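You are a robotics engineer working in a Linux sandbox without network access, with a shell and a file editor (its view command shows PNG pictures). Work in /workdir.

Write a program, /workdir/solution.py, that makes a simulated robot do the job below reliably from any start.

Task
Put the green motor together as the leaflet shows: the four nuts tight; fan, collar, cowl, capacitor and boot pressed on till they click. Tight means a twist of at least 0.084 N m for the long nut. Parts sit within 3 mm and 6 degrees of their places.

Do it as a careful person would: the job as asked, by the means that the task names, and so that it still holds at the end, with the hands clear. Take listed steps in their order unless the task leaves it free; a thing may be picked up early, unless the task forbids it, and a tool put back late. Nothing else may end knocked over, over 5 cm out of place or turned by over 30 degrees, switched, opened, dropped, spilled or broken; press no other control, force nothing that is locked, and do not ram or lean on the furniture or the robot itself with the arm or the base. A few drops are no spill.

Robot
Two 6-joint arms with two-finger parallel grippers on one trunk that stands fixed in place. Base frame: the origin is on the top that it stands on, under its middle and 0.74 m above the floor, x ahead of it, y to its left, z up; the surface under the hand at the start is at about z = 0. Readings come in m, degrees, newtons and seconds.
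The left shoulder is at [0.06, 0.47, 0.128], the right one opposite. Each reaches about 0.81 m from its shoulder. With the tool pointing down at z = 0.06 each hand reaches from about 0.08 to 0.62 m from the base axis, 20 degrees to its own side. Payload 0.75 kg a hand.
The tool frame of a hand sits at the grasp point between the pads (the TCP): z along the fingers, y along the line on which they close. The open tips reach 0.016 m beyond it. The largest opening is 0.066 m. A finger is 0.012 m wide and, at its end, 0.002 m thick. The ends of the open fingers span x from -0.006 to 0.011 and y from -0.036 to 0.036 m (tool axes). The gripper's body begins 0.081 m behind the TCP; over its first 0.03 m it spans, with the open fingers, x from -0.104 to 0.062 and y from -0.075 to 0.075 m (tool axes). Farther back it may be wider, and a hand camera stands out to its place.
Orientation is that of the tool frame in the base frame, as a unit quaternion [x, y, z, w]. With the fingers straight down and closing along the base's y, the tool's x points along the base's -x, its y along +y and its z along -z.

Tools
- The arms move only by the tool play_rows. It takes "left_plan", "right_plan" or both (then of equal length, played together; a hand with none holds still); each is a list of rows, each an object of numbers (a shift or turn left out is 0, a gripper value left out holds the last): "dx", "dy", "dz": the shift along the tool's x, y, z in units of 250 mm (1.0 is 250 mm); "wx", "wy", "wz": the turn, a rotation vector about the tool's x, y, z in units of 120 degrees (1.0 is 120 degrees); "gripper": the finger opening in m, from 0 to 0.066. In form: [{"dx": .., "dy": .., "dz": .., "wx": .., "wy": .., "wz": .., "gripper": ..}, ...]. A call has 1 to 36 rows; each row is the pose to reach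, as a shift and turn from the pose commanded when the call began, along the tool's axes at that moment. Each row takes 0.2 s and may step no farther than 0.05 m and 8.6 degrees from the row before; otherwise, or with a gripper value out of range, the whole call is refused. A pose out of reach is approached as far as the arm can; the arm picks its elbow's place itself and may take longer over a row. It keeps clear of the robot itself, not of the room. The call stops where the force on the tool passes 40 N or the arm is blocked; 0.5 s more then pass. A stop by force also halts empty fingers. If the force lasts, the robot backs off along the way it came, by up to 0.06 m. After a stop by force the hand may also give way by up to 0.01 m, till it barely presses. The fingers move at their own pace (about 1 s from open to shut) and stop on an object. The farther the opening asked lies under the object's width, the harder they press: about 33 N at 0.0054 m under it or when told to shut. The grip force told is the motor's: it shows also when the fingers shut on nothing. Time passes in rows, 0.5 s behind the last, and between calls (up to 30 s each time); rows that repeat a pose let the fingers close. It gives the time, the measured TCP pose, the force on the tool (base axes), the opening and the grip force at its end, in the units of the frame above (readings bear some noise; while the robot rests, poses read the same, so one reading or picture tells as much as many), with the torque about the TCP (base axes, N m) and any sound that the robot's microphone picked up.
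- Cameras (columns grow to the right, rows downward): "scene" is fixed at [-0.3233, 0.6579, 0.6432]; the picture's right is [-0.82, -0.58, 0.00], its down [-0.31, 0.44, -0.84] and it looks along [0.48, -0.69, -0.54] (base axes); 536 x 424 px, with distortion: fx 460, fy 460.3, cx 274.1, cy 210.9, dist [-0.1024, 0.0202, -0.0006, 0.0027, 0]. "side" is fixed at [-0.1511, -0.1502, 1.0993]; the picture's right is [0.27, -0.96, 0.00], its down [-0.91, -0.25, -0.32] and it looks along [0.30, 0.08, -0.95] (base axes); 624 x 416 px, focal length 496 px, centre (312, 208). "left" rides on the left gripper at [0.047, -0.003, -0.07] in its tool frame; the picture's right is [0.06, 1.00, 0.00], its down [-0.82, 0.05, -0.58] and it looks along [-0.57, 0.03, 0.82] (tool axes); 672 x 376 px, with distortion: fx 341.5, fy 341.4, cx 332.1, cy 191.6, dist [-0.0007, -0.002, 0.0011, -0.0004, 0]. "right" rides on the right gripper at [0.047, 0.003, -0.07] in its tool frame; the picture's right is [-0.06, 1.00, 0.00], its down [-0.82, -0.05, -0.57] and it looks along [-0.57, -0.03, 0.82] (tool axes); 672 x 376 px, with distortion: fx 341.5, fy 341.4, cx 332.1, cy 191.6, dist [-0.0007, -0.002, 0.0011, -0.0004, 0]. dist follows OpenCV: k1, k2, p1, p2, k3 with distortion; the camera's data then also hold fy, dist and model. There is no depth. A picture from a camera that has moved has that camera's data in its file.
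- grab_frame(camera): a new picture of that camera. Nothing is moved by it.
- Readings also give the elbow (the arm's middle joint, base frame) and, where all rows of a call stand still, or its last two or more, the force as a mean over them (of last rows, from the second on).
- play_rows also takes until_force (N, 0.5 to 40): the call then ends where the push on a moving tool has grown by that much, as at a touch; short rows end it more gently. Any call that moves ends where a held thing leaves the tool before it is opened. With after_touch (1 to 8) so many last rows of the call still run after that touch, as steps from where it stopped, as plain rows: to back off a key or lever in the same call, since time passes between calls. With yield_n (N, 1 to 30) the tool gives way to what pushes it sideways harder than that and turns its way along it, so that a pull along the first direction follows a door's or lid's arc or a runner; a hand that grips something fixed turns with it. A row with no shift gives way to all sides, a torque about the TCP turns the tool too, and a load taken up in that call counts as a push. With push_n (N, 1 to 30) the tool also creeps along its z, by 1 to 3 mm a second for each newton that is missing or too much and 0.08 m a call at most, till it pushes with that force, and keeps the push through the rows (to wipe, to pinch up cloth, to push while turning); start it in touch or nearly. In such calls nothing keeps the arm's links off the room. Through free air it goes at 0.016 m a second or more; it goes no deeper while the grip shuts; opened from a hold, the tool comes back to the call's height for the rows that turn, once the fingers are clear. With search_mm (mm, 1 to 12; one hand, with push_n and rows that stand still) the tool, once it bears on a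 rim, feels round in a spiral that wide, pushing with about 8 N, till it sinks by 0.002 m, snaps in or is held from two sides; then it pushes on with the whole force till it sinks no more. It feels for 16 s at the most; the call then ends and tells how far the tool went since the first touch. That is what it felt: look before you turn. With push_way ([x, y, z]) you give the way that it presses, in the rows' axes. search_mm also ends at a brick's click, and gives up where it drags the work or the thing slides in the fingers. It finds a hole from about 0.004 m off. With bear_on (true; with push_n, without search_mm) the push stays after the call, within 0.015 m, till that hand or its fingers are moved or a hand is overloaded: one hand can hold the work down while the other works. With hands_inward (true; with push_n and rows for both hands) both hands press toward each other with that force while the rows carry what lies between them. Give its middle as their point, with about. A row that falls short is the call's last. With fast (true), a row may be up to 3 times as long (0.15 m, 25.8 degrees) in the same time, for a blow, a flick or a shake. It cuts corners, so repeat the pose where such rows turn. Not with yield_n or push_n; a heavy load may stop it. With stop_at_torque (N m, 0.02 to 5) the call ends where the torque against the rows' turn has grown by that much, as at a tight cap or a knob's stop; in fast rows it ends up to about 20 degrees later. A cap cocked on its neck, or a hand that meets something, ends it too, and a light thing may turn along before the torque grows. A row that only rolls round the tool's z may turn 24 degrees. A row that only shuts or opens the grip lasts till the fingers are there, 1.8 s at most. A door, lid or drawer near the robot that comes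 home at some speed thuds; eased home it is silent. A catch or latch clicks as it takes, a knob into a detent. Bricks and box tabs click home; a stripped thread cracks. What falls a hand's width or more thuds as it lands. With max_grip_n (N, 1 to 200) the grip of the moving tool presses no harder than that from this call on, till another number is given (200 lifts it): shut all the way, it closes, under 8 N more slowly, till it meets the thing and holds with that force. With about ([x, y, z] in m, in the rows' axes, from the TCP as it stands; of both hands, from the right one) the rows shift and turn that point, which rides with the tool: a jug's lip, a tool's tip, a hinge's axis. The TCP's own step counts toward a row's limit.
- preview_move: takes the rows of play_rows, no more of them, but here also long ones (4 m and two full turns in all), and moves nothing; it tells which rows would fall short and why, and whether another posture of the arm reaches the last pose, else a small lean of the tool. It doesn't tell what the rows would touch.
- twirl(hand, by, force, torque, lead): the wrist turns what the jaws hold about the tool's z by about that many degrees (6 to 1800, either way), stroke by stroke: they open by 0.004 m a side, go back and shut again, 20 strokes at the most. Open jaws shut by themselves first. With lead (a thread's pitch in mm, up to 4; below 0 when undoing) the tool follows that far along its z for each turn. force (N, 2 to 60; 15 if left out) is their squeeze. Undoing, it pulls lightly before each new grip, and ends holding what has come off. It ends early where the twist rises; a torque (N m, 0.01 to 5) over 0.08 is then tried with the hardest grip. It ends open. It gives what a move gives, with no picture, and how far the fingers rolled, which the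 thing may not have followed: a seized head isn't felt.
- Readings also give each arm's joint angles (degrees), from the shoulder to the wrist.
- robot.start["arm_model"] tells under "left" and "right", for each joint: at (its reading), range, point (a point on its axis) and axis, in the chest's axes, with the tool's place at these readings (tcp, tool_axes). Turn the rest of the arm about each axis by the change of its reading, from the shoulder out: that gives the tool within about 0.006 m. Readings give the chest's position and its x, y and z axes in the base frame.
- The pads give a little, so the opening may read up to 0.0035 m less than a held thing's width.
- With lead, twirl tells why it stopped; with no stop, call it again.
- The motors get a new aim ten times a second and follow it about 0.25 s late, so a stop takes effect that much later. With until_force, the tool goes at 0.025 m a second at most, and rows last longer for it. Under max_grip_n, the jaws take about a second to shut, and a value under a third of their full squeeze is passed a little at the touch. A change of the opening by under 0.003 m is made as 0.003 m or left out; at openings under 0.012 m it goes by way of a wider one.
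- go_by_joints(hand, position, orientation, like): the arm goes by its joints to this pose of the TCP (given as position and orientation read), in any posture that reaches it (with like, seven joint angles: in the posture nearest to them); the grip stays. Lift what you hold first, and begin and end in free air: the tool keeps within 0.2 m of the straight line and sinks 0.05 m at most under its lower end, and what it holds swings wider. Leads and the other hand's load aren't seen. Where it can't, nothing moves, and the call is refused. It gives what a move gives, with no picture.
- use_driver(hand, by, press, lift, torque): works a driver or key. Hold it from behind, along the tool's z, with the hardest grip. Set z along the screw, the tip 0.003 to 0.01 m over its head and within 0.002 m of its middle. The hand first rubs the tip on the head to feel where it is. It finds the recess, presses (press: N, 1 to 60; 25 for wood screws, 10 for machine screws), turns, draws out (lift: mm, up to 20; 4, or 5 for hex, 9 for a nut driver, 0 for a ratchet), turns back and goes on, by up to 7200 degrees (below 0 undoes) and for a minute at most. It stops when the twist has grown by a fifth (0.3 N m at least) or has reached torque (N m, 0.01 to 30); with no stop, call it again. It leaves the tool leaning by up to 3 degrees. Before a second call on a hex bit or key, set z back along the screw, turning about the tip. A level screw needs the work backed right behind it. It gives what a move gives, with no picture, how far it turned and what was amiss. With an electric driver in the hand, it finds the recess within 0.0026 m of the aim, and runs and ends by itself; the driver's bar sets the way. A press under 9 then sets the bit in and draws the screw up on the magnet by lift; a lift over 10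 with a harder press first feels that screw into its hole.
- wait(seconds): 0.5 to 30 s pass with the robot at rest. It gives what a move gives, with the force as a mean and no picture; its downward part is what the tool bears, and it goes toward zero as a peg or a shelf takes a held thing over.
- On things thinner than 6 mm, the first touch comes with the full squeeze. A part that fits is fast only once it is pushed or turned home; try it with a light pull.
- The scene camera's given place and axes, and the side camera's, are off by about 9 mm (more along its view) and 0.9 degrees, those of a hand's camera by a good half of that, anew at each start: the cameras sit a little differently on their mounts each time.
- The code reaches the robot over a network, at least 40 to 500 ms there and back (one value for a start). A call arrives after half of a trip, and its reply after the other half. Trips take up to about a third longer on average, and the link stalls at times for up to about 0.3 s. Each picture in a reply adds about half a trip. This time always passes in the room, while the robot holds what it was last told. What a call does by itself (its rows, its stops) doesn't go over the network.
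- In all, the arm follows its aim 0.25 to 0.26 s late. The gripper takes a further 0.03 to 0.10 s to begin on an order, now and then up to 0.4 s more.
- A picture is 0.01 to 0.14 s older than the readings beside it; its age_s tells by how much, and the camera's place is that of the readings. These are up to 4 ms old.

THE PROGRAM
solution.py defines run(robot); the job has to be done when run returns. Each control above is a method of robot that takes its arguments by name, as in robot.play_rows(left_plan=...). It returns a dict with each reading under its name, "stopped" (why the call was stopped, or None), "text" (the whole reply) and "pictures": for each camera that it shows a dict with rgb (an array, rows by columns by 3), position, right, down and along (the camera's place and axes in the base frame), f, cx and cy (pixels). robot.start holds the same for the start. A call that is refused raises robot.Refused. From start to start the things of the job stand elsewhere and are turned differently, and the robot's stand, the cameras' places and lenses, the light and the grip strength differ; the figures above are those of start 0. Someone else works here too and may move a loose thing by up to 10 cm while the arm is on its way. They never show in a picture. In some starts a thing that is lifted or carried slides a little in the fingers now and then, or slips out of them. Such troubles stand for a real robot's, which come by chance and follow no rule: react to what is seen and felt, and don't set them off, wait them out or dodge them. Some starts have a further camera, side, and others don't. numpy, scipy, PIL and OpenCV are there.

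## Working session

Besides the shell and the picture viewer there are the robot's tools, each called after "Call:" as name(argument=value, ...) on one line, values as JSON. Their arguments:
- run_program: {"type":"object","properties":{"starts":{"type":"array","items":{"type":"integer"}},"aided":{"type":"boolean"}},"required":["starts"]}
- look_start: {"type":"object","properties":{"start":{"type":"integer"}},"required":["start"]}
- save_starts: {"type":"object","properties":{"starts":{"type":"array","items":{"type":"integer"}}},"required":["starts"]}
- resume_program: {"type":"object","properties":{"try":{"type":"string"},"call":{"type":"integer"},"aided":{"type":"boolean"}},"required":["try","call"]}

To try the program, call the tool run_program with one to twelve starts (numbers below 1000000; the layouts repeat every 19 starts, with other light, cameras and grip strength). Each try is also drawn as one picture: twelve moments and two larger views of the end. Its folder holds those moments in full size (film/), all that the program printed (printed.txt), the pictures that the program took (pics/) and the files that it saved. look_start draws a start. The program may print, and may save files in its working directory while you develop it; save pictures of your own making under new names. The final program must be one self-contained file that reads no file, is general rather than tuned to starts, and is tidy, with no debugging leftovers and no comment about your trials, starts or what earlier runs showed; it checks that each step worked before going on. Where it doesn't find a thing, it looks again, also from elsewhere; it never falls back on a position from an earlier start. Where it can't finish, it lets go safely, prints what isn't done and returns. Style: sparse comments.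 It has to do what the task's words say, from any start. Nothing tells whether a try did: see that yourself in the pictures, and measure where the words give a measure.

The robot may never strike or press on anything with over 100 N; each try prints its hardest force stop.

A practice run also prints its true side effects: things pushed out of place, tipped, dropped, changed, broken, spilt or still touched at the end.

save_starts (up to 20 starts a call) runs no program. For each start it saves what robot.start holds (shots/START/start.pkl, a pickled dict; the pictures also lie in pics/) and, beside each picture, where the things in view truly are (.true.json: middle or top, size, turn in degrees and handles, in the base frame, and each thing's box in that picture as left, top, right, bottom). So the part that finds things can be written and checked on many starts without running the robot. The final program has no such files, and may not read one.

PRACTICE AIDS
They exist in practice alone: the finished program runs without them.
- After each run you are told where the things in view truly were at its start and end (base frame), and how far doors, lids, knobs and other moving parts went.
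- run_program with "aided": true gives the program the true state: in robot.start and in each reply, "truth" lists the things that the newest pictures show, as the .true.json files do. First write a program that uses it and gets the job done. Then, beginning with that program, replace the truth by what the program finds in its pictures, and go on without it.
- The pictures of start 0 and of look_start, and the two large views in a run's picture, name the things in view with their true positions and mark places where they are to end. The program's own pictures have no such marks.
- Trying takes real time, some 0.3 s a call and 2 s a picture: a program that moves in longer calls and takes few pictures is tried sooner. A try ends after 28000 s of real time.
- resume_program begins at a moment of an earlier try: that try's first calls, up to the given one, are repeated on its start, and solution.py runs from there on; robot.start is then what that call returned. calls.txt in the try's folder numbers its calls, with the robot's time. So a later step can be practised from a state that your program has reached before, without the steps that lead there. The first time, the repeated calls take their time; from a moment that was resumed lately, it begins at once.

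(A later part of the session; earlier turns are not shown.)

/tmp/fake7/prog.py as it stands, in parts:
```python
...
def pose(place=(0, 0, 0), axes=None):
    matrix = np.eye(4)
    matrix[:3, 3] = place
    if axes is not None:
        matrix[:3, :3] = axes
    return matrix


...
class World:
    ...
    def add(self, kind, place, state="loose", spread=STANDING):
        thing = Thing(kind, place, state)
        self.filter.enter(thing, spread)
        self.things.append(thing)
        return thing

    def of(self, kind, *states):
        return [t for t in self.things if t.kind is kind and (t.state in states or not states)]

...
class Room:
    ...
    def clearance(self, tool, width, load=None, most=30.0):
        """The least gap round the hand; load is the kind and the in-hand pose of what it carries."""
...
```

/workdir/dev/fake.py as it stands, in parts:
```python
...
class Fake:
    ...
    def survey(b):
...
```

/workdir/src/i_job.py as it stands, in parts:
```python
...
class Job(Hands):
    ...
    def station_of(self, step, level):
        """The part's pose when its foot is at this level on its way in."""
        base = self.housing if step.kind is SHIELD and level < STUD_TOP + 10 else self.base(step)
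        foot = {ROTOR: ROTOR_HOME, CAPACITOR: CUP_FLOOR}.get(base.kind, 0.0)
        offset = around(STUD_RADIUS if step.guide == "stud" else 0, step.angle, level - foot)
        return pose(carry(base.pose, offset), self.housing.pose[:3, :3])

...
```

```bash
cd /workdir; cat src/h_hand.py src/i_job.py src/z_dev.py
```

```text
# ---------------------------------------------------------------- taking and putting down

TILTS = (0, 10, 20, -10, 30, -20, 40, -28)
HOVER = 45.0


def backed(tool, by):
    return shifted(tool, -by * tool[:3, 2])


def opening(kind):
    return min(kind.width + 16, OPEN)


def grasp_at(kind, yaw, tilt):
    """The tool's pose in the frame of a thing that it grasps."""
    axes = pointing(yaw, tilt)
    tips = kind.tips + 5.2 * abs(np.sin(np.radians(tilt))) * (kind.height < 20)
    return pose(tips * UP - axes @ (kind.pad, 0, TIP), axes)


def effort(arm, tools):
    """How awkward it is to pass through these poses; infinite if it cannot be done."""
    joints = []
    for tool in tools:
        joints.append(arm.reach(tool))
        if joints[-1] is None or abs(joints[-1][5] - joints[0][5]) > 180:
            return np.inf
    return max(abs(q[5]) / 110 + abs(q[3]) / 40 + max(0, 50 - q[2]) / 12 + max(0, q[2] - 140) / 12 for q in joints)


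def easiest(arm, options, room, width, bound=np.inf):
    """The effort and the key of the best among runs of poses, allowing for the room round them."""
    queue = sorted((effort(arm, tools), False, key) for key, tools in options.items())
    while queue and queue[0][0] < bound:
        cost, checked, key = heapq.heappop(queue)
        if not checked:
            gap = 14.0
            for tool in options[key]:
                gap = room.clearance(tool, width, most=gap) if gap > 2 else gap
            if gap > 2:
                heapq.heappush(queue, (cost + (14 - gap) / 3, True, key))
        elif arm.clears_body(options[key][0]):
            return cost, key
    return np.inf, None


class Hands(Bench):
    """Picks parts up and sets them down."""

    def grasp(self, arm, kind, place, tilt, room, bound=np.inf):
        """The effort and the tool's pose of the best grasp with this tilt."""
        yaws = range(30, 390, 60) if kind is NUT else range(0, 360, 10)
        tools = {yaw: place @ grasp_at(kind, yaw, tilt) for yaw in yaws}
        options = {yaw: (tool, backed(tool, HOVER), shifted(tool, 35 * UP)) for yaw, tool in tools.items()}
        cost, yaw = easiest(arm, options, room, opening(kind), bound)
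        return cost, tools.get(yaw)

    def delivery(self, arm, kind, grip, stations, room, bound=np.inf):
        """The effort and the part's turn with which it best passes through these poses."""
        yaws = range(0, 360, 90 if kind is SHIELD else 10)
        options = {yaw: [place @ pose(axes=rz(yaw)) @ inverse(grip) for place in stations] for yaw in yaws}
        return easiest(arm, options, room, kind.width + 9, bound)

    def choose(self, thing, stations, tilts):
        """The effort, arm and grasp that best take a thing to its stations."""
        room, best = Room(self.world, [thing]), (np.inf, None, None)
        for tilt, arm in itertools.product(tilts, self.arms):
            cost = abs(tilt - thing.kind.tilt) / 12
            taking, tool = self.grasp(arm, thing.kind, thing.pose, tilt, room, best[0] - cost)
            if tool is not None:
                cost += taking
                cost += self.delivery(arm, thing.kind, inverse(tool) @ thing.pose, stations, room, best[0] - cost)[0]
                if cost < best[0]:
                    best = cost, arm, tool
        return best

    def free_spots(self, thing):
        """Upright poses on the bench with room round them, the roomiest first."""
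        points = Room(self.world, [thing]).points[:, :2]
        spots = np.mgrid[-105:331:15.0, -360:361:15.0].reshape(2, -1).T
        gaps = np.minimum(cKDTree(points).query(spots)[0] - thing.kind.radius, 60)
        return [(gap, pose((*spot, 0))) for gap, spot in sorted(zip(gaps, spots.tolist()), reverse=True) if gap > 18]

    def take(self, arm, thing, tool):
        """Picks a thing up with the grasp that was planned for it."""
        kind, hold = thing.kind, inverse(thing.pose) @ tool
        planned = thing.pose[:3, 3].copy()

        def goal():
            level = upright(thing.pose, thing.pose[2, 3])
            return level @ hold if kind is NUT else pose(level[:3, 3] + tool[:3, 3] - planned, tool[:3, :3])

        self.travel(arm, backed(tool, HOVER), opening(kind))
        for gap in (14 + kind.height - kind.tips if kind.height < 30 else 20, 0):
            view = self.look(arm)
            if thing not in view.fits or norm(thing.pose[:3, 3] - planned) > 12:
                thing.missed = thing not in view.fits
                raise Trouble("the %s was not where it had been" % kind.name)
            if Room(self.world, [thing]).clearance(goal(), opening(kind)) < 0.5:
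                raise Trouble("something is in the way of the %s" % kind.name)
            if not arm.glide(backed(goal(), gap), 5.0):
                raise Trouble("the hand did not get down to the %s" % kind.name)
        within = (1.0 if kind is NUT else 1.4, 0.9 if kind.height < 20 else 2.0, 1.5, 3.0)
        arm.settle(goal(), (PAD, 0, TIP), within)
        self.look(arm, discover=False)
        arm.settle(goal(), (PAD, 0, TIP), 1.2 * np.array(within))
        grip = inverse(arm.tool) @ thing.pose
        arm.open_to(0)
        note("closed", kind.name, arm.width, arm.reply[arm.side + "_finger_force"], grip[:3, 3])  # dev
        if not kind.width - 4.5 < arm.width < kind.width + 1.5:
            arm.open_to(opening(kind))
            thing.missed = True
            raise Trouble("the fingers missed the %s" % kind.name)
        grip[1, 3] -= carry(grip, kind.tips * UP)[1]
        arm.held, arm.seen, thing.state = thing, inverse(arm.mount) @ grip, "held"
        arm.load = kind.mass
        if not arm.glide(shifted(arm.tool, 35 * UP), 6.0, free=False):
            raise Trouble("the %s could not be lifted" % kind.name)
        if not self.look(arm).gripped:
            raise Trouble("the %s is not in the fingers as it should be" % kind.name)

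    def let_go(self, arm, place, state, parent=None):
        thing = arm.held
        arm.open_to(thing.kind.width + 10)
        arm.held, arm.load = None, 0.0
        thing.pose, thing.state, thing.missed = place, state, False
        self.world.filter.reset(thing, variances(0.4, 0.4, 1.0, 0.5, 0.5, 1.0) if parent else variances(2, 2, 0.1, 0.1, 0.1, 8), parent)

    def set_down(self, arm, spot):
        """Stands the held part on the bench."""
        thing = arm.held
        yaw = self.delivery(arm, thing.kind, arm.grip, [shifted(spot, h * UP) for h in (0, 30)], Room(self.world))[1]
        if yaw is None:
            raise Trouble("the %s cannot be set down" % thing.kind.name)
        tool = spot @ pose(axes=rz(yaw)) @ inverse(arm.grip)
        self.travel(arm, shifted(tool, 30 * UP))
        self.look(arm)
        tool = spot @ pose(axes=rz(yaw)) @ inverse(arm.grip)
        arm.glide(shifted(tool, 4 * UP), 6.0)
        arm.glide(shifted(tool, -1 * UP), 2.0, free=False)
        self.let_go(arm, upright(arm.tool @ arm.grip), "loose")
        arm.glide(shifted(arm.tool, 35 * UP))
        self.look(arm)

    def relay(self, thing, stations, tilts):
        """Moves a thing to where an arm can take it to its stations."""
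        kind, room, best = thing.kind, Room(self.world, [thing]), (np.inf,)
        first = [(*self.grasp(arm, kind, thing.pose, tilt, room), arm) for arm in self.arms for tilt in TILTS]
        second = [(self.delivery(arm, kind, inverse(grasp_at(kind, 30, tilt)), stations, room)[0], tilt, arm)
                  for arm in self.arms for tilt in tilts[:3]]
        first, second = ([way for way in sorted(ways, key=lambda way: way[0])[:3] if way[0] < np.inf] for ways in (first, second))
        spots = [spot for spot in self.free_spots(thing) if abs(spot[1][1, 3]) < 200]
        for gap, spot in spots[:40:3] + spots[40::7]:
            onward = min((cost + self.grasp(arm, kind, spot, tilt, room, best[0])[0] for cost, tilt, arm in second), default=np.inf)
            for cost, tool, arm in first:
                cost += onward + (60 - gap) / 20
                cost += self.delivery(arm, kind, inverse(tool) @ thing.pose, [spot, shifted(spot, 30 * UP)], room, best[0] - cost)[0]
                if cost < best[0]:
                    best = cost, arm, tool, spot
        if best[0] == np.inf:
            raise Trouble("the %s is out of reach" % kind.name)
        note("relay", best[0], best[1].side, 180 - lean_of(best[2]), best[3][:2, 3])  # dev
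        self.take(best[1], thing, best[2])
        self.set_down(best[1], best[3])


# ---------------------------------------------------------------- the job

STROKE = 119.0


class Step:
    """One part's way in. home and gates are heights of its foot; at each gate it has to pass a rim."""

    def __init__(self, kind, guide, home, gates, press=False, covers=(), angle=0):
        self.kind, self.guide, self.home, self.gates = kind, guide, home, gates
        self.press, self.covers, self.angle = press, covers, angle
        self.thing, self.done = None, False


def steps():
    return [Step(ROTOR, "housing", ROTOR_HOME, (66.0,)),
            Step(SLINGER, "shaft", 105.5, (SHAFT_TOP,)),
            Step(BEARING, "shaft", 113.5, (SHAFT_TOP,)),
            Step(SHIELD, "shaft", RIM_TOP, (SHAFT_TOP - 18.2, STUD_TOP), covers=(SLINGER, BEARING)),
            *(Step(NUT, "stud", 114.8, (STUD_TOP,), angle=angle) for angle in (45, 225, 135, 315)),
            Step(SEAL, "shaft", 129.5, (SHAFT_TOP,)),
            Step(SPACER, "shaft", 137.5, (SHAFT_TOP,)),
            Step(FAN, "shaft", 145.5, (SHAFT_TOP,), press=True),
            Step(COLLAR, "shaft", 167.5, (SHAFT_TOP,), press=True),
            Step(COWL, "housing", 113.9, (152.0, 119.3), press=True, covers=(ROTOR, SEAL, SPACER, FAN, COLLAR)),
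            Step(CAPACITOR, "cup", CUP_FLOOR, (CUP_TOP,), press=True),
            Step(BOOT, "capacitor", 96.0, (CUP_FLOOR + 56,), press=True)]


class Job(Hands):
    def __init__(self, robot):
        super().__init__(robot)
        self.steps = steps()

    def base(self, step):
        """The thing that guides a step's part."""
        guides = {"shaft": self.world.of(ROTOR), "cup": [self.cup], "capacitor": self.world.of(CAPACITOR)}
        return guides.get(step.guide, [self.housing])[0]

    def station_of(self, step, level):
        """The part's pose when its foot is at this level on its way in."""
        base = self.housing if step.kind is SHIELD and level < STUD_TOP + 10 else self.base(step)
        foot = {ROTOR: ROTOR_HOME, CAPACITOR: CUP_FLOOR}.get(base.kind, 0.0)
        offset = around(STUD_RADIUS if step.guide == "stud" else 0, step.angle, level - foot)
        return pose(carry(base.pose, offset), self.housing.pose[:3, :3])

    def above(self, step):
        return {ROTOR: STUD_TOP + 10, SHIELD: SHAFT_TOP + 10, COWL: SHAFT_TOP + 10}.get(step.kind, step.gates[0] + 16)

    def stations(self, step):
        stations = [self.station_of(step, level) for level in (step.home, step.gates[0], self.above(step))]
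        return stations + [stations[0] @ pose(axes=rz(-STROKE * k / 4)) for k in range(1, 5) if step.kind is NUT]

    def fetch(self, step):
        """Gets the step's part into a hand that can put it in."""
        kind, tilts = step.kind, (0,) if step.kind is NUT else TILTS
        if all(t.missed for t in self.world.of(kind, "loose")):
            self.seek([kind])
        things = [t for t in self.world.of(kind, "loose") if not t.missed]
        if not things:
            raise Trouble("the %s was not found" % kind.name)
        plans = [(*self.choose(t, self.stations(step), tilts), t) for t in things]
        cost, arm, tool, thing = min(plans, key=lambda plan: plan[0])
        if cost == np.inf:
            thing = min(things, key=lambda t: abs(t.pose[1, 3]))
            self.relay(thing, self.stations(step), tilts)
            cost, arm, tool = self.choose(thing, self.stations(step), tilts)
            if cost == np.inf:
                raise Trouble("the %s is out of reach" % kind.name)
        note("plan", kind.name, arm.side, cost, thing.pose[:3, 3], "tilt", 180 - lean_of(tool), arm.chain.joints(tool))  # dev
        self.take(arm, thing, tool)
        return arm

    def vantage(self, arm, step, tool):
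        """A pose near this one from which the held part does not hide where it is to go."""
        room, level = Room(self.world), min(step.gates[0] + 30 * (step.kind is ROTOR), SHAFT_TOP)
        level = SHAFT_TOP if step.kind in (SHIELD, COWL) else level
        mouth = carry(self.station_of(step, level), around({"stud": 3, "cup": 17, "capacitor": 15}.get(step.guide, 5), range(0, 360, 30)))
        ahead, best = unit(-tool[:3, 0] * [1, 1, 0]), (-1, tool)
        for by in (0, 8, 14, 20, -20, -35, -50, -65, -80):
            moved = shifted(tool, by * ahead)
            seen = carry(inverse(moved @ arm.mount), mouth)
            shown = (~screened([(fingers(round(arm.width)), inverse(arm.mount)), (arm.held.kind.solids, arm.seen)], seen)
                     & (np.abs(seen[:, 1] / seen[:, 2]) < 0.5)).mean() - abs(by) / 250
            if shown > best[0] and arm.reach(moved) is not None and room.clearance(moved, arm.width, (step.kind, arm.grip)) > 5:
                best = shown, moved
        return best[1]

    def line_up(self, arm, step):
        """Brings the held part over its place; gives the turn with which it is to go in."""
        kind = step.kind
        for _ in range(3):
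            grip = arm.grip
            cost, yaw = self.delivery(arm, kind, grip, self.stations(step), Room(self.world))
            if yaw is None:
                raise Trouble("the %s cannot be brought to its place" % kind.name)
            tool = self.station_of(step, self.above(step)) @ pose(axes=rz(yaw)) @ inverse(grip)
            note("deliver", cost, yaw, arm.chain.joints(tool))  # dev
            self.travel(arm, self.vantage(arm, step, tool))
            if not self.look(arm).gripped:
                raise Trouble("the %s is not in the fingers as it should be" % kind.name)
            if norm(step_between(grip, arm.grip)) < 5:
                break
        return yaw

    def insert(self, arm, step):
        kind, yaw = step.kind, self.line_up(arm, step)
        tool = lambda level: self.station_of(step, level) @ pose(axes=rz(yaw)) @ inverse(arm.grip)
        foot = lambda: self.foot(arm)
        arm.glide(tool(self.above(step)))
        for gate in step.gates:
            first = gate == step.gates[0]
            within = (0.5 if first and kind is not ROTOR else 0.9, 1.6, 1.2, 0.4 if kind is SHIELD else 5.0)
            for attempt in range(4):
                arm.glide(tool(gate + 9), 6.0, free=first)
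                self.look(arm, discover=False)
                arm.glide(tool(gate + 4.5), 2.5, free=first)
                contact = carry(arm.grip, {ROTOR: 33, SHIELD: 18.2 * first}.get(kind, 0) * UP)
                arm.settle(tool(gate), contact, within, 4.0)
                self.look(arm, discover=False)
                arm.settle(tool(gate), contact, 1.1 * np.array(within), 4.0)
                note_truth(kind)  # dev
                checkpoint(self, "gate " + kind.name)  # dev
                arm.plunge(contact, foot() - gate + 6)
                note("gate", gate, "foot", foot(), "off", carry(arm.tool, contact) - carry(tool(foot()), contact), arm.force)  # dev
                for radius in (0.5, 0.75, 1.0):
                    if foot() > gate - 2.5:
                        arm.wiggle(radius)
                        note("wiggled", foot(), carry(arm.tool, contact) - carry(tool(foot()), contact), arm.force)  # dev
                self.look(arm, discover=False)
                note_truth(kind)  # dev
                if foot() < gate - 2.2 or step.press and attempt:
                    break
            else:
                raise Trouble("the %s does not go in" % kind.name)
        step.thing = arm.held
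        if kind is NUT:
            self.screw(arm, step)
        else:
            if foot() > step.home + 8:
                arm.glide(tool(step.home + 5), 5.0, free=False)
                note("near", foot(), arm.force)  # dev
            arm.plunge(arm.grip[:3, 3], foot() - step.home + 4)
            note("seat", foot(), arm.force)  # dev
            self.look(arm, discover=False)
            note_truth(kind)  # dev
        if step.press:
            self.press(arm, step)
        self.let_go(arm, self.station_of(step, step.home) @ pose(axes=rz(yaw - STROKE * (kind is NUT))), "placed", self.base(step))
        self.withdraw(arm, step)

    def foot(self, arm):
        return carry(inverse(self.housing.pose) @ arm.tool, arm.grip[:3, 3])[2]

    def press(self, arm, step):
        checkpoint(self, "press " + step.kind.name)  # dev
        for force in (8, 12, 16, 20, 24, 28, 32, 36):
            done = arm.push(arm.grip[:3, 3], force)
            note("push", force, self.foot(arm), arm.force, arm.reply[arm.side + "_torque"], lean_of(arm.tool @ arm.grip), arm.width)  # dev
            if "click" in arm.reply.get("heard", "") or not done or arm.force[2] > 34:
                break
        arm.push(arm.grip[:3, 3], 0)
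        self.look(arm, discover=False)
        note("pressed", self.foot(arm), arm.force)  # dev
        note_truth(step.kind)  # dev

    def withdraw(self, arm, step):
        arm.glide(shifted(arm.tool, 25 * UP), 5.0, free=False)
        arm.sync()
        self.look(arm)
        note("placed", step.kind.name, step_between(self.housing.pose, step.thing.pose))  # dev
        note_truth(step.kind)  # dev
        for kind in step.covers:
            self.world.of(kind)[0].state = "covered"
        step.done = True

    def screw(self, arm, step):
        """Runs a nut down its stud stroke by stroke and draws it tight."""
        checkpoint(self, "screw")  # dev
        start, level = arm.command[5], self.foot(arm)
        for stroke in range(26):
            free = arm.send(arm.rolls(STROKE), stop_at_torque=0.06)
            note("stroke", stroke, free, self.foot(arm), arm.width, arm.reply[arm.side + "_torque"][2], arm.force)  # dev
            if not free and self.tighten(arm):
                return
            level = max(level - STROKE / 360, step.home)
            back = [arm.command] + arm.rolls((start - arm.command[5]) * arm.chain.sign)
            rest = back[-1].copy()
            if stroke == 0 or not free:
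                rest[:5] = (arm.q - arm.lag(arm.q, 0.5 * np.eye(6)[1]))[:5]
            rest[1] += 0.1 * np.clip(self.foot(arm) - level, 0, 2)
            arm.send(back + [rest] * 2, [NUT.width + 7] * (len(back) + 1) + [NUT.width - 4])
            if arm.width < NUT.width - 3:
                raise Trouble("the nut has left the fingers")
        raise Trouble("the nut does not get tight")

    def tighten(self, arm):
        """Turns on slowly; tells whether the nut has stood up to a firm twist."""
        arm.open_to(0)
        twists = [0.0]
        for _ in range(12):
            arm.send(arm.rolls(1.5 if twists[-1] > 0.12 else 4))
            twists.append(arm.reply[arm.side + "_torque"][2])
            note("tighten", twists[-1], arm.q[5], arm.width)  # dev
            if min(twists[-2:]) > 0.17:
                arm.send(arm.rolls(-1))
                return True
        return False

    def work(self):
        if not self.cup:
            self.survey()
            note_world(self)  # dev
        for step in self.steps:
            if not step.done:
                checkpoint(self, step.kind.name)  # dev
                for attempt in range(3):
                    try:
                        arm = next((arm for arm in self.arms if arm.held), None) or self.fetch(step)
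                        break
                    except Trouble as trouble:
                        note("TROUBLE", trouble)  # dev
                        if attempt == 2:
                            raise
                self.insert(arm, step)
        for arm in self.arms:
            self.park(arm)


def run(robot):
    Job(robot).work()
import os, pickle, time, traceback, io
np.set_printoptions(precision=2, suppress=True, linewidth=220)
DEV = dict(log=None, calls=0, clock=0.0, pic=0, truth=None, dir='.', draw=True)
def note(*a):
    if DEV['log'] is None: DEV['log'] = open(DEV['dir'] + '/log.txt', 'w', buffering=1)
    print('[%d %.0fs]' % (DEV['calls'], DEV['clock']), *[round(float(x), 2) if isinstance(x, (float, np.floating)) else x for x in a], file=DEV['log'])
def note_fit(view, thing, fit):
    view.__dict__.setdefault('tried', []).append((thing, fit))
def note_view(bench, view):
    tried = view.__dict__.get('tried', [])
    note('view', view.number, view.arm.side, ' | '.join('%s %.2f/%.1f/%.1f%s' % (t.kind.name[-6:], f.score, f.share, f.paint, ' s%.0f' % f.surprise * int(f.surprise > 8) if t in view.fits and hasattr(f, 'surprise') else '' if t in view.fits else ' X%.0f' % getattr(f, 'surprise', 0)) for t, f in tried if f.count > 20 and (f.share > 0.25 or f.count > 50) and t.state != 'held'))
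    if not DEV['draw']: return
    im = cv2.resize((255 * (view.rgb[:, :, ::-1] / 255.) ** 0.8).astype(np.uint8), None, fx=2, fy=2, interpolation=cv2.INTER_CUBIC)
    for f in {id(f): f for f in [f for _, f in tried] + list(view.fits.values())}.values():
        if f.count >= 10 and hasattr(f, 'hits') and len(f.hits) == len(f.points):
            for p, h in zip(view.project(carry(f.place, f.points)), f.hits):
                cv2.circle(im, tuple(int(v) for v in ((p + 0.5) * 2 - 0.5) * 16), 14, (0, 255, 0) if h else (0, 0, 255), -1, cv2.LINE_AA, 4)
    os.makedirs(DEV['dir'] + '/o', exist_ok=True)
    cv2.imwrite(DEV['dir'] + '/o/%03d.jpg' % view.number, im[::-1, ::-1])
    view.tried = []
NAMES = {'rotor': 'cleaned rotor', 'bearing': 'bearing', 'fan': 'cooling fan', 'capacitor': 'motor capacitor'}
def note_truth(kind):
    for t in DEV['truth'] or []:
        if NAMES.get(kind.name, kind.name) in t['name'] and (kind is not NUT or t['centre'][2] > 0.05): note('  truth', t['name'], [round(1000 * c) for c in t['centre']], 'z', t['foot_top_z'], 'yaw', t['yaw'], 'tilt', t['tilt'], {k: v for k, v in t.items() if k not in ('name', 'centre', 'size', 'yaw', 'tilt', 'foot_top_z', 'box')} or '')
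def note_world(bench):
    for t in bench.world.things:
        s = np.sqrt(np.abs(np.diag(bench.world.filter.spread)[t.span]))
        note('  thing', t.kind.name, t.state, 'MISSED' * int(t.missed), t.pose[:3, 3], 'yaw %.1f lean %.1f' % (heading(t.pose[:, 0]), lean_of(t.pose)), s[:3])
    for a in bench.arms: note('  arm', a.side, a.errors[:12], a.mount[:3, 3], a.bias[-1], a.bias[1])
def _slim(self): return {k: v for k, v in self.__dict__.items() if k in ('rgb', 'size', 'focal', 'centre', 'lens')}
View.__getstate__ = _slim
class Saver(pickle.Pickler):
    def persistent_id(self, o):
        if isinstance(o, Kind): return o.name
        if isinstance(o, Recorder): return '#robot'
        if isinstance(o, type) and globals().get(o.__name__) is o and o.__module__ == Kind.__module__: return '@' + o.__name__
        if isinstance(o, dict) and 'pictures' in o: return '#reply'
class Loader(pickle.Unpickler):
    def persistent_load(self, k):
        if k == '#robot': return DEV['robot']
        if k == '#reply': return {}
        if k[0] == '@': return globals()[k[1:]]
        return next(v for v in globals().values() if isinstance(v, Kind) and v.name == k)
def checkpoint(bench, name):
    note('=====', name, 'cpu %.0f real %.0f' % (time.process_time(), time.time() - DEV['t0']))
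    with open(DEV['dir'] + '/state_%s_%d.pkl' % (name.replace(' ', ''), DEV['calls']), 'wb') as f: Saver(f).dump(bench)
    if OPTS.get('stop') == name.replace(' ', ''): raise KeyboardInterrupt
class Recorder:
    def __init__(self, robot):
        self.r, self.Refused, self.start = robot, robot.Refused, robot.start
        self.f = open(DEV['dir'] + '/rec.pkl', 'wb'); pickle.dump(robot.start, self.f)
    def __getattr__(self, name):
        def call(**kw):
            DEV['calls'] += 1
            try: d = getattr(self.r, name)(**kw)
            except self.Refused as e:
                note('REFUSED', name, e); pickle.dump((name, kw, e.args), self.f); raise
            pickle.dump((name, kw, d), self.f); self.f.flush()
            DEV['clock'] = d.get('clock', DEV['clock'])
            if name == 'grab_frame': DEV['truth'] = d.get('truth')
            odd = {k: v for k, v in d.items() if v and not k.startswith(('left_', 'right_', 'chest')) and 'allow a turn' not in k and not k.startswith(('stopped in','arm_model','stops so')) and k not in ('text', 'clock', 'truth', 'pictures', 'taken')}
            if odd: note('reply', name, odd)
            return d
        return call
_View_init = View.__init__
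def _init(self, p): _View_init(self, p); self.number = DEV['calls']
View.__init__ = _init
_run = run
def run(robot):
    DEV['t0'] = time.time()
    DEV['robot'] = robot = Recorder(robot)
    try:
        if 'state' in OPTS:
            DEV['calls'] = int(OPTS['state'].split('_')[-1][:-4])
            bench = Loader(open('/workdir/runs/' + OPTS['state'], 'rb')).load()
            globals().get('experiment', Job.work)(bench)
        else: _run(robot)
    except KeyboardInterrupt: note('stopped by option')
    except Exception:
        note(traceback.format_exc()); print(traceback.format_exc()[-600:])
    note('END cpu %.0f real %.0f' % (time.process_time(), time.time() - DEV['t0']))
```

View /workdir/start0/pics/000_scene.png

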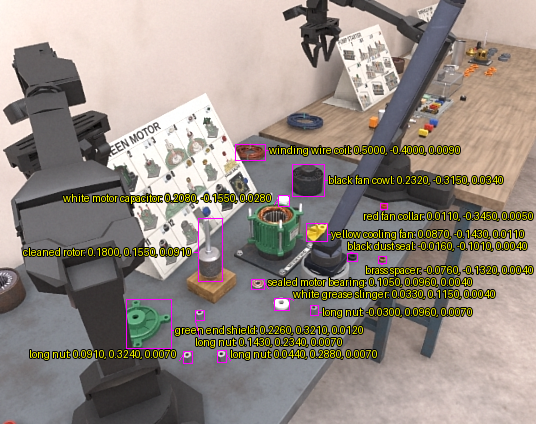

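```bash
cd /workdir; cat dev/fake.py; cat dev/build.py dev/lg.sh dev/ed.py dev/x4.py; ls runs/014_start0 | head -40; tail -30 runs/014_start0/log.txt | cut -c1-220
```

```text
"""fake.py START...: runs the sources on a kinematic stand-in with perfect sight, to test planning and control flow."""
import sys,pickle,glob,json,time
sys.path.insert(0,'/workdir/dev')
from replay import program
import numpy as np
LEAF={}
def world(g,st):
    K={'cleaned rotor':'ROTOR','white grease slinger':'SLINGER','sealed motor bearing':'BEARING','green end shield':'SHIELD','black dust seal':'SEAL','brass spacer':'SPACER','long nut':'NUT','yellow cooling fan':'FAN','red fan collar':'COLLAR','black fan cowl':'COWL','white motor capacitor':'CAPACITOR','blue capacitor boot':'BOOT'}
    out=[];leaf=None
    for f in glob.glob(f'/workdir/shots/{st}/pics/*.true.json'):
        for t in json.load(open(f))['things']:
            if 'leaflet' in t['name']: leaf=t
            if t['name'] in K and not any(k is g[K[t['name']]] and abs(p[0,3]-1000*t['centre'][0])+abs(p[1,3]-1000*t['centre'][1])<2 for k,p in out):
                out.append((g[K[t['name']]],g['pose']([1000*t['centre'][0],1000*t['centre'][1],1000*t['foot_top_z'][0]],g['rz'](t['yaw']+90))))
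    return out,leaf
class Fake:
    class Refused(Exception): pass
    def __init__(s,g,st):
        s.g=g; s.start=pickle.load(open(f'/workdir/shots/{st}/start.pkl','rb')); s.d={k:v for k,v in s.start.items() if k!='pictures'}
        s.ch={n:g['Chain'](1000*np.array(s.start['chest position'])+(60,470*w,0),n=='left') for n,w in (('left',1),('right',-1))}
        s.q={n:np.delete(np.array(s.start[n+'_joint angles'],float),2) for n in s.ch}; s.c={n:s.q[n].copy() for n in s.ch}; s.t=0; s.rng=np.random.default_rng(st); s.bench=None
    def move(s,n,c):
        g=s.g; s.c[n]=c; m=s.ch[n].moments(c); rest=c+g['SAG']*m; play=(g['PLAY']+g['PLAY_UNDER_LOAD']*abs(m))*(1+0.15*s.rng.normal(size=6))
        s.q[n]=np.clip(s.q[n],rest-play,rest+play)
    def reply(s,dt):
        s.t+=dt; d=s.d; d['clock']=s.t; d['stopped']=None; d['text']=''
        for n in s.ch: d[n+'_position']=(s.ch[n].tool(s.q[n])[:3,3]/1000).round(4).tolist(); d[n+'_joint angles']=np.insert(s.q[n],2,0).round(1).tolist()
        return dict(d)
    def play_rows(s,**kw):
        g=s.g
        for n in s.ch:
            rows=kw.get(n+'_plan')
            if rows:
                assert 1<=len(rows)<=36; T=s.ch[n].tool(s.c[n]); last=T
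                for r in rows:
                    P=g['nudged'](T,np.array([r[k] for k in ('dx','dy','dz','wx','wy','wz')])*np.repeat([250,120],3)); e=g['step_between'](last,P); last=P
                    assert np.linalg.norm(e[:3])<50 and np.linalg.norm(e[3:])<8.6 or np.abs(e[:5]).max()<1e-4 and abs(e[5])<24,('row too long',e)
                    s.move(n,s.ch[n].joints(P))
                    if 'gripper' in r:
                        w=1000*r['gripper']; tip=g['carry'](s.ch[n].tool(s.q[n]),(0,0,16))
                        for t in s.bench.world.things:
                            if t.kind.width and (t.state=='held' or t.state in('loose','placed') and np.linalg.norm(g['carry'](t.pose,(0,0,t.kind.tips))-tip)<7): w=max(w,t.kind.width-1)
                        s.d[n+'_grip_width']=w/1000
                dt=0.5+0.2*len(rows); side=n
        d=s.reply(dt); d[side+'_torque']=[0,0,0.2]; d[side+'_contact_force']=[0,0,0]; d['heard']='click'
        if 'stop_at_torque' in kw:
            s.n=getattr(s,'n',0)+1
            if s.n%3==0: d['stopped']='torque'; s.c[side]=s.q[side].copy()
        return d
    def preview_move(s,**kw):
        n=list(kw)[0][:-5]; g=s.g; r=kw[n+'_plan'][-1]; P=g['nudged'](s.ch[n].tool(s.c[n]),np.array([r[k] for k in ('dx','dy','dz','wx','wy','wz')])*np.repeat([250,120],3))
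        R=lambda p: np.linalg.norm((p-s.ch[n].shoulder)[:2])
        return {'text':'fall short' if R(P[:3,3])<120 or R(g['carry'](P,(0,0,-200)))<165 else 'ok'}
    def go_by_joints(s,hand,position,orientation):
        s.move(hand,s.ch[hand].joints(s.g['pose'](1000*np.array(position),s.g['Rotation'].from_quat(orientation).as_matrix()))); return s.reply(0.8)
    def twirl(s,hand,**kw):
        d=s.reply(20); d['stopped']='tight'; return d
    def wait(s,seconds): return s.reply(seconds)
def attempt(st,opts={}):
    g=program(opts,f'/tmp/fake{st}'); R=Fake(g,st); things,leaf=world(g,st); pose,rz=g['pose'],g['rz']; Job=g['Job']
    class Sight:
        gripped=True
        def __init__(s,b): s.fits={t:None for t in b.world.things}
    def survey(b):
        R.bench=b; W=b.world
        for a in b.arms:
            a.mount=pose((47,0,-70),np.array([[0,1,0],[-0.82,0,-0.57],[-0.57,0,0.82]]).T); a.mount[:3,:3]=g['Rotation'].from_matrix(a.mount[:3,:3]).as_matrix(); a.sync()
            a.follow(a.paced(np.linspace(a.joints,a.chain.joints(b.station(a,35,230,280)),30)),66)
        for k,p in things: W.add(k,p)
        r=W.of(g['ROTOR'])[0].pose[:3,3]; W.add(g['BLOCK'],pose(r*[1,1,0]),'fixed'); b.housing=W.add(g['HOUSING'],pose(r*[1,1,0]+(-40,-175,0)),'fixed')
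        b.cup=W.add(g['CUP'],b.housing.pose@pose((0,-73,0)),'fixed')
        if leaf: W.add(g['LEAFLET'],pose((1000*leaf['centre'][0],1000*leaf['centre'][1],0),rz(leaf['yaw']+90))@pose((-97,0,0)),'fixed')
        have={k:len(W.of(k)) for k in g['PARTS']}
        for k,n in g['PARTS'].items():
            for i in range(have[k],n):
                t=g['Thing'](k,pose()); sp=[p for gap,p in b.free_spots(t) if p[0,3]<-20 and (60<p[1,3]<300 if k.name in('nut','bearing','slinger') else -300<p[1,3]<-60)]; W.add(k,sp[R.rng.integers(len(sp))])
        b.lens={a.side:g['View'](R.start['pictures'][a.side]) for a in b.arms}
    Job.survey=survey; Job.look=lambda b,arm,**kw: Sight(b); g['checkpoint']=lambda b,n: g['note']('=====',n)
    if 'patch' in opts: exec(open('/workdir/dev/'+opts['patch']).read(),dict(g=g,R=R,np=np))
    t0=time.time(); g['run'](R); L=open(f'/tmp/fake{st}/log.txt').read().splitlines()
    print(st,'calls',g['DEV']['calls'],'sim %.0f cpu %.0f'%(R.t,time.time()-t0),' '.join('%s:%s%.0f/%.1f'%(l.split(' plan ')[1].split()[0][:4],'L' if ' left ' in l else 'R',float(l.split('tilt ')[1].split()[0]),float(l.replace('right','left').split(' left ')[1].split()[0])) if ' plan ' in l else 'RELAY' for l in L if ' plan ' in l or '] relay' in l),flush=True)
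if __name__=='__main__':
    for st in [a for a in sys.argv[1:] if '=' not in a]: attempt(int(st),dict(a.split('=') for a in sys.argv[1:] if '=' in a))
import glob,sys,re
final='final' in sys.argv
src=''.join(open(f).read() for f in sorted(glob.glob('/workdir/src/[a-y]_*.py')))
if final:
    src=''.join(l for l in src.splitlines(True) if not l.rstrip().endswith('# dev'))
else:
    opts=dict(a.split('=',1) for a in sys.argv[1:] if '=' in a)
    src+='\n\nOPTS=%r\n'%opts+open('/workdir/src/z_dev.py').read()
    if 'exp' in opts: src+='\n'+open('/workdir/dev/'+opts['exp']).read()
compile(src,'solution.py','exec')
open('/workdir/solution.py','w').write(src)
print(len(src.splitlines()),'lines','final' if final else 'dev')
#!/bin/bash
# lg.sh RUN FROM TO [exclude regex]
awk -v a=$2 -v b=$3 '{ if (match($0,/^\[[0-9]+/)) n=substr($0,2,RLENGTH-1)+0; if (n>=a && n<=b) print }' /workdir/runs/$1/log.txt | grep -vE "${4:-route|thing |arm }" | sed -E 's/^\[([0-9]+) [0-9]+s\]/\1/; s/ +/ /g; s/\[ /[/g; s/ \]/]/g; s/np.float64//g' | cut -c1-${5:-190}
def sub(f,a,b,n=1):
    f='/workdir/src/'+f if '/' not in f else f
    s=open(f).read(); assert a in s,(f,a); assert n==0 or s.count(a)==1,('many',f,a); open(f,'w').write(s.replace(a,b))
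def between(f,a,b,new):
    f='/workdir/src/'+f if '/' not in f else f
    s=open(f).read(); i=s.index(a); j=len(s) if b is None else s.index(b,i+1); open(f,'w').write(s[:i]+new+s[j:])
def experiment(b):
    arm=b.left; arm.bias={-1:np.zeros(6),1:np.zeros(6)}; b.right.bias={-1:np.zeros(6),1:np.zeros(6)}
    arm.seen[:3,3]+=0.027*carry(arm.seen,NUT.middle)
    arm.glide(shifted(arm.tool,14*UP)); arm.sync()
    for s in b.steps:
        if s.kind is NUT: s.home=114.8
    b.work()
calls.txt
film
film.png
log.txt
o
pics
printed.txt
rec.pkl
solution.py
state_gatenut_181.pkl
state_gatenut_253.pkl
state_nut_174.pkl
state_nut_228.pkl
state_nut_300.pkl
state_screw_183.pkl
state_screw_255.pkl
[315 513s] view 315 left nut 0.81/1.0/1.0
[315 513s] settle 0 [-0.34  0.05 -0.35  0.28  0.11  0.1 ]
[316 514s] closed nut 11.9 33.5 [ 0.55 -0.36 22.86]
[317 516s] reply play_rows {'stopped': 'stopped in row 6 (left hand): the held thing left the tool; the commanded pose is now the measured one'}
[317 516s] stopped left stopped in row 6 (left hand): the held thing left the tool; the commanded pose is now the measured one []
[317 516s] TROUBLE the nut could not be lifted
[317 516s] deliver 4.24 70 [84.82 19.66 75.34 -0.14 84.98 64.41]
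[317 516s] route 52.72 0 0 10 [np.float64(12.028213500976562), np.float64(16.232803344726562)]
[319 520s] feel nut 0.5 0.0 0.0 [-0.49 -2.11  0.58 -1.81 -0.24  0.33]
[319 520s] feel nut 2.5 0.07 0.0 [-0.02  0.18 -0.09 -0.   -0.   -0.94]
[319 520s] feel nut 4 0.13 0.0 [-0.02  5.46 -1.38 27.39  0.07  5.09]
[319 520s] view 319 left ousing 0.62/0.2/0.0 | shield 0.70/0.4/0.8 | block 0.95/1.0/0.8 | fan 0.78/0.9/0.5 | nut 0.79/0.9/1.0 X35
[319 520s] Traceback (most recent call last):
  File "solution.py", line 1996, in run
    globals().get('experiment', Job.work)(bench)
    ~~~~~~~~~~~~~~~~~~~~~~~~~~~~~~~~~~~~~^^^^^^^
  File "solution.py", line 2009, in experiment
    b.work()
    ~~~~~~^^
  File "solution.py", line 1911, in work
    self.insert(arm, step)
    ~~~~~~~~~~~^^^^^^^^^^^
  File "solution.py", line 1793, in insert
    kind, yaw = step.kind, self.line_up(arm, step)
                           ~~~~~~~~~~~~^^^^^^^^^^^
  File "solution.py", line 1787, in line_up
    raise Trouble("the %s is not in the fingers as it should be" % kind.name)
<run_path>.Trouble: the nut is not in the fingers as it should be

[319 520s] END cpu 11 real 1018
```

```bash
cd /workdir; cat dev/p1.py; cat dev/replay.py; cat > dev/p2.py <<'EOF'
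Job=g['Job']
def work(b):
    b.survey()
    import os
    W=b.world; kind=g[os.environ['KIND']]
    # put earlier parts in place
    for s in b.steps:
        if s.kind is kind: break
        t=W.of(s.kind,'loose')[0]; t.pose=b.station_of(s,s.home); t.state='placed'
    t=W.of(kind,'loose')[0]; print('at',t.pose[:3,3],'housing',b.housing.pose[:3,3],'rotor',W.of(g['BLOCK'])[0].pose[:3,3])
    room=g['Room'](W,[t])
    for arm in b.arms:
        for tilt in (-35,-28,-20,-10,0,10,20,30,40,50):
            best=[]
            for yaw in range(0,360,5):
                tool=t.pose@g['grasp_at'](kind,yaw,tilt); tools=(tool,g['backed'](tool,45),g['shifted'](tool,35*g['UP']))
                e=g['effort'](arm,tools)
                if e<np.inf: best.append((round(float(min(room.clearance(x,kind.width+16) for x in tools[:1])),1),round(float(room.clearance(tools[1],kind.width+16)),1),round(float(room.clearance(tools[2],kind.width+16)),1),yaw,round(float(e),1)))
            print(arm.side,tilt,sorted(best,key=lambda x:-min(x[:3]))[:2],sorted(best)[::-1][:1])
Job.work=work
EOF
export OMP_NUM_THREADS=1 OPENBLAS_NUM_THREADS=1; KIND=SLINGER timeout 200 python dev/fake.py 2 patch=p2.py; KIND=BEARING timeout 200 python dev/fake.py 10 patch=p2.py
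```

```text
Job=g['Job']; old=Job.survey; oldlook=Job.look
def survey(b):
    old(b); t=b.world.of(g['SLINGER'])[0]; t.missed=True; n=[0]
    def look(b,arm,**kw):
        v=g['copy'].copy(b.lens[arm.side]); arm.aim(v); n[0]+=1
        if n[0]==3: t.missed=False; Job.look=oldlook
        return v
    Job.look=look; b.seek([g['SLINGER']]); g['checkpoint'].__call__(b,'x'); pickle=g['pickle']
Job.survey=survey
"""replay.py RUN [opts]: runs the current sources on a recorded run's replies (commands are ignored)."""
import sys,glob,pickle,os
def records(run):
    f=open(f'/workdir/runs/{run}/rec.pkl','rb'); out=[]
    try:
        while True: out.append(pickle.load(f))
    except (EOFError,pickle.UnpicklingError): return out
class Played:
    class Refused(Exception): pass
    def __init__(s,run):
        r=records(run); s.start=r[0]; s.left=r[1:]
    def __getattr__(s,name):
        def call(**kw):
            if not s.left: raise KeyboardInterrupt
            n,k,d=s.left.pop(0)
            if n!=name: print('diverged: asked',name,'recorded',n); raise KeyboardInterrupt
            if isinstance(d,tuple): raise s.Refused(*d)
            return d
        return call
def program(opts={},out='/tmp/rp'):
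    src=''.join(open(f).read() for f in sorted(glob.glob('/workdir/src/[a-y]_*.py')))+'\n\nOPTS=%r\n'%opts+open('/workdir/src/z_dev.py').read()
    if 'exp' in opts: src+='\n'+open('/workdir/dev/'+opts['exp']).read()
    os.makedirs(out,exist_ok=True); open(out+'/prog.py','w').write(src); g={'__name__':'solution'}
    exec(compile(src,out+'/prog.py','exec'),g); g['DEV']['dir']=out
    return g
if __name__=='__main__':
    opts=dict(a.split('=',1) for a in sys.argv[2:]); g=program(opts,opts.get('out','/tmp/rp')); g['run'](Played(sys.argv[1]))
at [106.  34.   0.] housing [190. -20.   0.] rotor [230. 155.   0.]
left -35 [(-0.3, 18.9, 7.2, 110, 2.4), (-0.7, 29.5, 14.3, 95, 2.0)] [(-0.3, 18.9, 7.2, 110, 2.4)]
left -28 [(-0.8, 20.3, 12.5, 100, 1.8), (-0.9, 18.4, 7.7, 75, 1.9)] [(-0.8, 20.3, 12.5, 100, 1.8)]
left -20 [(-0.4, 16.4, 9.2, 100, 1.7), (-1.1, 15.8, 4.0, 75, 1.7)] [(-0.4, 16.4, 9.2, 100, 1.7)]
left -10 [(-3.6, 8.5, 7.4, 105, 1.6), (-4.2, 8.1, 6.0, 110, 1.5)] [(-3.6, 8.5, 7.4, 105, 1.6)]
left 0 [(-8.0, 6.6, 6.6, 105, 1.5), (-9.3, -2.7, -4.9, 20, 1.0)] [(-8.0, 6.6, 6.6, 105, 1.5)]
left 10 [(-3.6, 11.1, 5.5, 285, 0.2), (-3.9, 8.3, 2.2, 280, 0.1)] [(-3.6, 11.1, 5.5, 285, 0.2)]
left 20 [(-0.7, 15.5, 7.8, 275, 0.1), (-1.2, 16.4, 4.4, 270, 0.1)] [(-0.7, 15.5, 7.8, 275, 0.1)]
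left 30 [(-0.2, 19.2, 12.1, 280, 0.7), (-0.7, 23.3, 14.7, 275, 0.3)] [(-0.2, 19.2, 12.1, 280, 0.7)]
left 40 [(-0.2, 20.1, 7.5, 290, 3.1), (-0.7, 17.3, 0.6, 240, 2.8)] [(-0.2, 20.1, 7.5, 290, 3.1)]
left 50 [(0.7, 14.1, 7.3, 295, 4.1), (-0.2, 14.6, 13.1, 290, 4.4)] [(0.7, 14.1, 7.3, 295, 4.1)]
right -35 [(-20.9, -10.4, -16.5, 255, 1.9), (-22.5, -9.8, -17.2, 250, 2.1)] [(-20.9, -10.4, -16.5, 255, 1.9)]
right -28 [(-19.6, -8.4, -11.6, 135, 2.6), (-21.0, -9.4, -14.9, 255, 1.7)] [(-19.6, -8.4, -11.6, 135, 2.6)]
right -20 [(-5.8, 8.5, 3.5, 115, 2.1), (-8.0, 4.9, -0.7, 120, 1.9)] [(-5.8, 8.5, 3.5, 115, 2.1)]
right -10 [(-2.8, 8.7, 2.6, 85, 0.1), (-2.9, 12.4, 8.1, 95, 0.2)] [(-2.8, 8.7, 2.6, 85, 0.1)]
right 0 [(-8.0, 6.6, 6.6, 105, 0.2), (-8.7, 3.2, 3.2, 100, 0.2)] [(-8.0, 6.6, 6.6, 105, 0.2)]
right 10 [(-3.6, 11.1, 5.5, 285, 1.5), (-3.9, 8.3, 2.2, 280, 1.6)] [(-3.6, 11.1, 5.5, 285, 1.5)]
right 20 [(-3.6, 13.2, 7.8, 285, 3.3), (-4.2, 11.3, 5.9, 290, 3.1)] [(-3.6, 13.2, 7.8, 285, 3.3)]
right 30 [(-19.6, -8.4, -12.3, 315, 3.5), (-21.1, -9.3, -13.3, 75, 0.4)] [(-19.6, -8.4, -12.3, 315, 3.5)]
right 40 [(-21.3, -10.4, -16.5, 75, 1.7), (-21.6, -9.3, -18.1, 70, 2.1)] [(-21.3, -10.4, -16.5, 75, 1.7)]
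right 50 [(-18.6, -4.9, -17.5, 70, 4.6), (-21.4, -8.3, -16.5, 75, 5.3)] [(-18.6, -4.9, -17.5, 70, 4.6)]
2 calls 4 sim 6 cpu 4 
at [109.  -8.   0.] housing [190. -70.   0.] rotor [230. 105.   0.]
left -35 [(-0.7, 24.3, 13.3, 105, 2.2), (-0.7, 26.1, 13.7, 115, 2.2)] [(-0.7, 26.1, 13.7, 115, 2.2)]
left -28 [(-0.6, 20.4, 11.1, 105, 1.9), (-0.9, 18.6, 9.2, 100, 1.9)] [(-0.6, 20.4, 11.1, 105, 1.9)]
left -20 [(-0.8, 17.1, 8.2, 105, 1.7), (-0.9, 16.0, 10.7, 110, 1.7)] [(-0.8, 17.1, 8.2, 105, 1.7)]
left -10 [(-4.7, 4.9, -1.2, 105, 1.5), (-5.6, 11.4, 6.7, 115, 1.6)] [(-4.7, 4.9, -1.2, 105, 1.5)]
left 0 [(-7.1, 1.0, -1.9, 45, 0.9), (-8.5, -0.4, -2.3, 50, 0.9)] [(-7.1, 1.0, -1.9, 45, 0.9)]
left 10 [(-5.6, 1.8, -4.3, 295, 0.2), (-5.9, 5.6, -0.5, 300, 0.1)] [(-5.6, 1.8, -4.3, 295, 0.2)]
left 20 [(-0.8, 9.3, -2.3, 285, 0.7), (-3.1, 13.1, 1.1, 290, 0.5)] [(-0.8, 9.3, -2.3, 285, 0.7)]
left 30 [(-0.6, 20.4, 5.9, 285, 1.3), (-0.8, 18.2, 2.4, 280, 1.5)] [(-0.6, 20.4, 5.9, 285, 1.3)]
left 40 [(-0.4, 27.5, 14.0, 295, 2.6), (-0.5, 15.9, 1.1, 265, 2.4)] [(-0.4, 27.5, 14.0, 295, 2.6)]
left 50 [(-0.4, 9.9, 14.6, 280, 3.7), (-0.8, 22.9, 14.7, 300, 5.3)] [(-0.4, 9.9, 14.6, 280, 3.7)]
right -35 [(-9.3, 7.0, -1.5, 75, 2.3), (-12.0, 3.3, -6.3, 275, 2.3)] [(-9.3, 7.0, -1.5, 75, 2.3)]
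right -28 [(-0.6, 20.4, 11.1, 105, 1.9), (-0.9, 18.6, 9.2, 100, 1.8)] [(-0.6, 20.4, 11.1, 105, 1.9)]
right -20 [(-0.8, 17.1, 8.2, 105, 0.1), (-0.9, 16.0, 10.7, 110, 0.1)] [(-0.8, 17.1, 8.2, 105, 0.1)]
right -10 [(-4.7, 4.9, -1.2, 105, 0.1), (-5.6, 11.4, 6.7, 115, 0.0)] [(-4.7, 4.9, -1.2, 105, 0.1)]
right 0 [(-7.1, 1.0, -1.9, 45, 0.6), (-8.0, 3.9, 3.9, 125, 0.1)] [(-7.1, 1.0, -1.9, 45, 0.6)]
right 10 [(-6.5, -0.7, -0.7, 65, 0.8), (-8.3, -3.5, -3.5, 60, 0.8)] [(-6.5, -0.7, -0.7, 65, 0.8)]
right 20 [(-1.9, 5.5, -5.0, 280, 1.6), (-4.4, 1.7, -7.3, 275, 1.6)] [(-1.9, 5.5, -5.0, 280, 1.6)]
right 30 [(-0.8, 18.2, 2.4, 280, 3.3), (-1.4, 15.1, -1.1, 275, 3.1)] [(-0.8, 18.2, 2.4, 280, 3.3)]
right 40 [(-12.0, 4.5, -5.9, 95, 2.8), (-15.1, -1.4, -7.5, 100, 2.8)] [(-12.0, 4.5, -5.9, 95, 2.8)]
right 50 [(-8.1, 7.2, -2.9, 95, 4.2), (-10.0, 2.0, -7.5, 100, 4.5)] [(-8.1, 7.2, -2.9, 95, 4.2)]
10 calls 4 sim 6 cpu 4 
```

```bash
cd /workdir; grep -E "thing|plan|TROUBLE|Trouble|relay" runs/010_start2/log.txt | cut -c1-170 | head -40; ls runs/010_start2/o | tr '\n' ' '; python - <<'EOF'
import json,glob
for st in (2,10):
    seen=set()
    for f in glob.glob(f'/workdir/shots/{st}/pics/*.true.json'):
        for t in json.load(open(f))['things']:
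            if t['name'] not in seen and ('slinger' in t['name'] or 'bearing' in t['name'] or 'hous' in t['name'] or 'stator' in t['name'] or 'plate' in t['name']): seen.add(t['name']); print(st,t)
EOF
```

```text
[26 45s]   thing housing fixed  [184.79 -19.31   0.1 ] yaw 0.3 lean 0.1 [1.02 0.93 0.1 ]
[26 45s]   thing cup fixed  [185.27 -93.01   1.11] yaw 0.3 lean 0.0 [1.06 0.91 0.22]
[26 45s]   thing leaflet fixed  [310.  47.   0.] yaw 5.0 lean 0.0 [8.  8.  0.1]
[26 45s]   thing block fixed  [223.78 157.68  -0.01] yaw 0.1 lean 0.0 [1.09 0.98 0.1 ]
[26 45s]   thing rotor loose  [224.05 161.38   8.3 ] yaw 0.3 lean 1.2 [1.11 1.11 0.27]
[26 45s]   thing end shield loose  [214.38 271.05  -0.01] yaw 9.2 lean 0.0 [1.23 1.14 0.1 ]
[26 45s]   thing bearing loose  [96.01 95.58 -0.  ] yaw -0.0 lean 0.0 [1.04 0.92 0.1 ]
[26 45s]   thing slinger loose  [99.62 35.48 -0.06] yaw -0.1 lean 0.0 [1.02 0.91 0.1 ]
[26 45s]   thing nut loose  [164.08 349.91  -0.  ] yaw 12.9 lean 0.0 [1.39 1.36 0.1 ]
[26 45s]   thing nut loose  [ 83.33 191.88   0.  ] yaw 14.4 lean 0.0 [1.14 1.01 0.1 ]
[26 45s]   thing nut loose  [147.79 125.08  -0.  ] yaw 48.5 lean 0.0 [1.08 1.03 0.1 ]
[26 45s]   thing nut loose  [ 26.69 143.49  -0.  ] yaw 43.0 lean 0.0 [1.11 1.16 0.1 ]
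[26 45s]   thing capacitor loose  [ 222.29 -169.29   -0.  ] yaw -0.2 lean 0.1 [1.17 0.98 0.1 ]
[26 45s]   thing cowl loose  [ 337.93 -286.95   -0.02] yaw 0.3 lean 0.0 [1.43 1.29 0.1 ]
[26 45s]   thing boot loose  [ 195.17 -334.96   -0.02] yaw 0.3 lean 0.0 [1.48 1.22 0.1 ]
[26 45s]   thing dust seal loose  [ 172.86 -232.54   -0.  ] yaw 0.4 lean 0.0 [1.28 1.03 0.1 ]
[26 45s]   thing collar loose  [ 108.47 -282.54   -0.  ] yaw 0.1 lean 0.0 [1.39 1.15 0.1 ]
[26 45s]   thing fan loose  [ 143.62 -136.69   -0.01] yaw 0.5 lean 0.1 [1.13 0.95 0.1 ]
[26 45s]   thing spacer loose  [  11.47 -137.29   -0.  ] yaw 0.1 lean 0.0 [1.22 1.06 0.1 ]
[26 45s] plan rotor left 0.58 [224.05 161.38   8.3 ] tilt 10.0 [ 62.28  -4.91 113.49  -0.45  61.43   2.47]
[57 106s] TROUBLE the slinger is out of reach
[57 106s] TROUBLE the slinger is out of reach
[57 106s] TROUBLE the slinger is out of reach
    self.relay(thing, self.stations(step), tilts)
  File "solution.py", line 1638, in relay
    raise Trouble("the %s is out of reach" % thing.kind.name)
<run_path>.Trouble: the slinger is out of reach
008.jpg 010.jpg 012.jpg 014.jpg 019.jpg 021.jpg 023.jpg 025.jpg 028.jpg 030.jpg 032.jpg 035.jpg 037.jpg 040.jpg 043.jpg 047.jpg 051.jpg 053.jpg 055.jpg 057.jpg 2 {'name': 'white grease slinger', 'centre': [0.106, 0.034, 0.004], 'size': [0.03, 0.03, 0.008], 'yaw': -86.0, 'tilt': 0, 'foot_top_z': [0.0, 0.008], 'box': [231, 269, 245, 283]}
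2 {'name': 'sealed motor bearing', 'centre': [0.103, 0.094, 0.004], 'size': [0.026, 0.026, 0.008], 'yaw': -84.0, 'tilt': 0, 'foot_top_z': [0.0, 0.008], 'box': [208, 258, 221, 270]}
2 {'name': 'stripped grey stator', 'centre': [0.56, 0.44, 0.024], 'size': [0.09, 0.086, 0.048], 'yaw': -70.0, 'tilt': 0, 'foot_top_z': [0.0, 0.048], 'box': [189, 41, 224, 80]}
10 {'name': 'white grease slinger', 'centre': [0.171, 0.098, 0.004], 'size': [0.03, 0.03, 0.008], 'yaw': -102.0, 'tilt': 0, 'foot_top_z': [0.0, 0.008], 'box': [233, 181, 247, 194]}
10 {'name': 'sealed motor bearing', 'centre': [0.109, -0.008, 0.004], 'size': [0.026, 0.026, 0.008], 'yaw': -121.0, 'tilt': 0, 'foot_top_z': [0.0, 0.008], 'box': [274, 217, 286, 229]}
```

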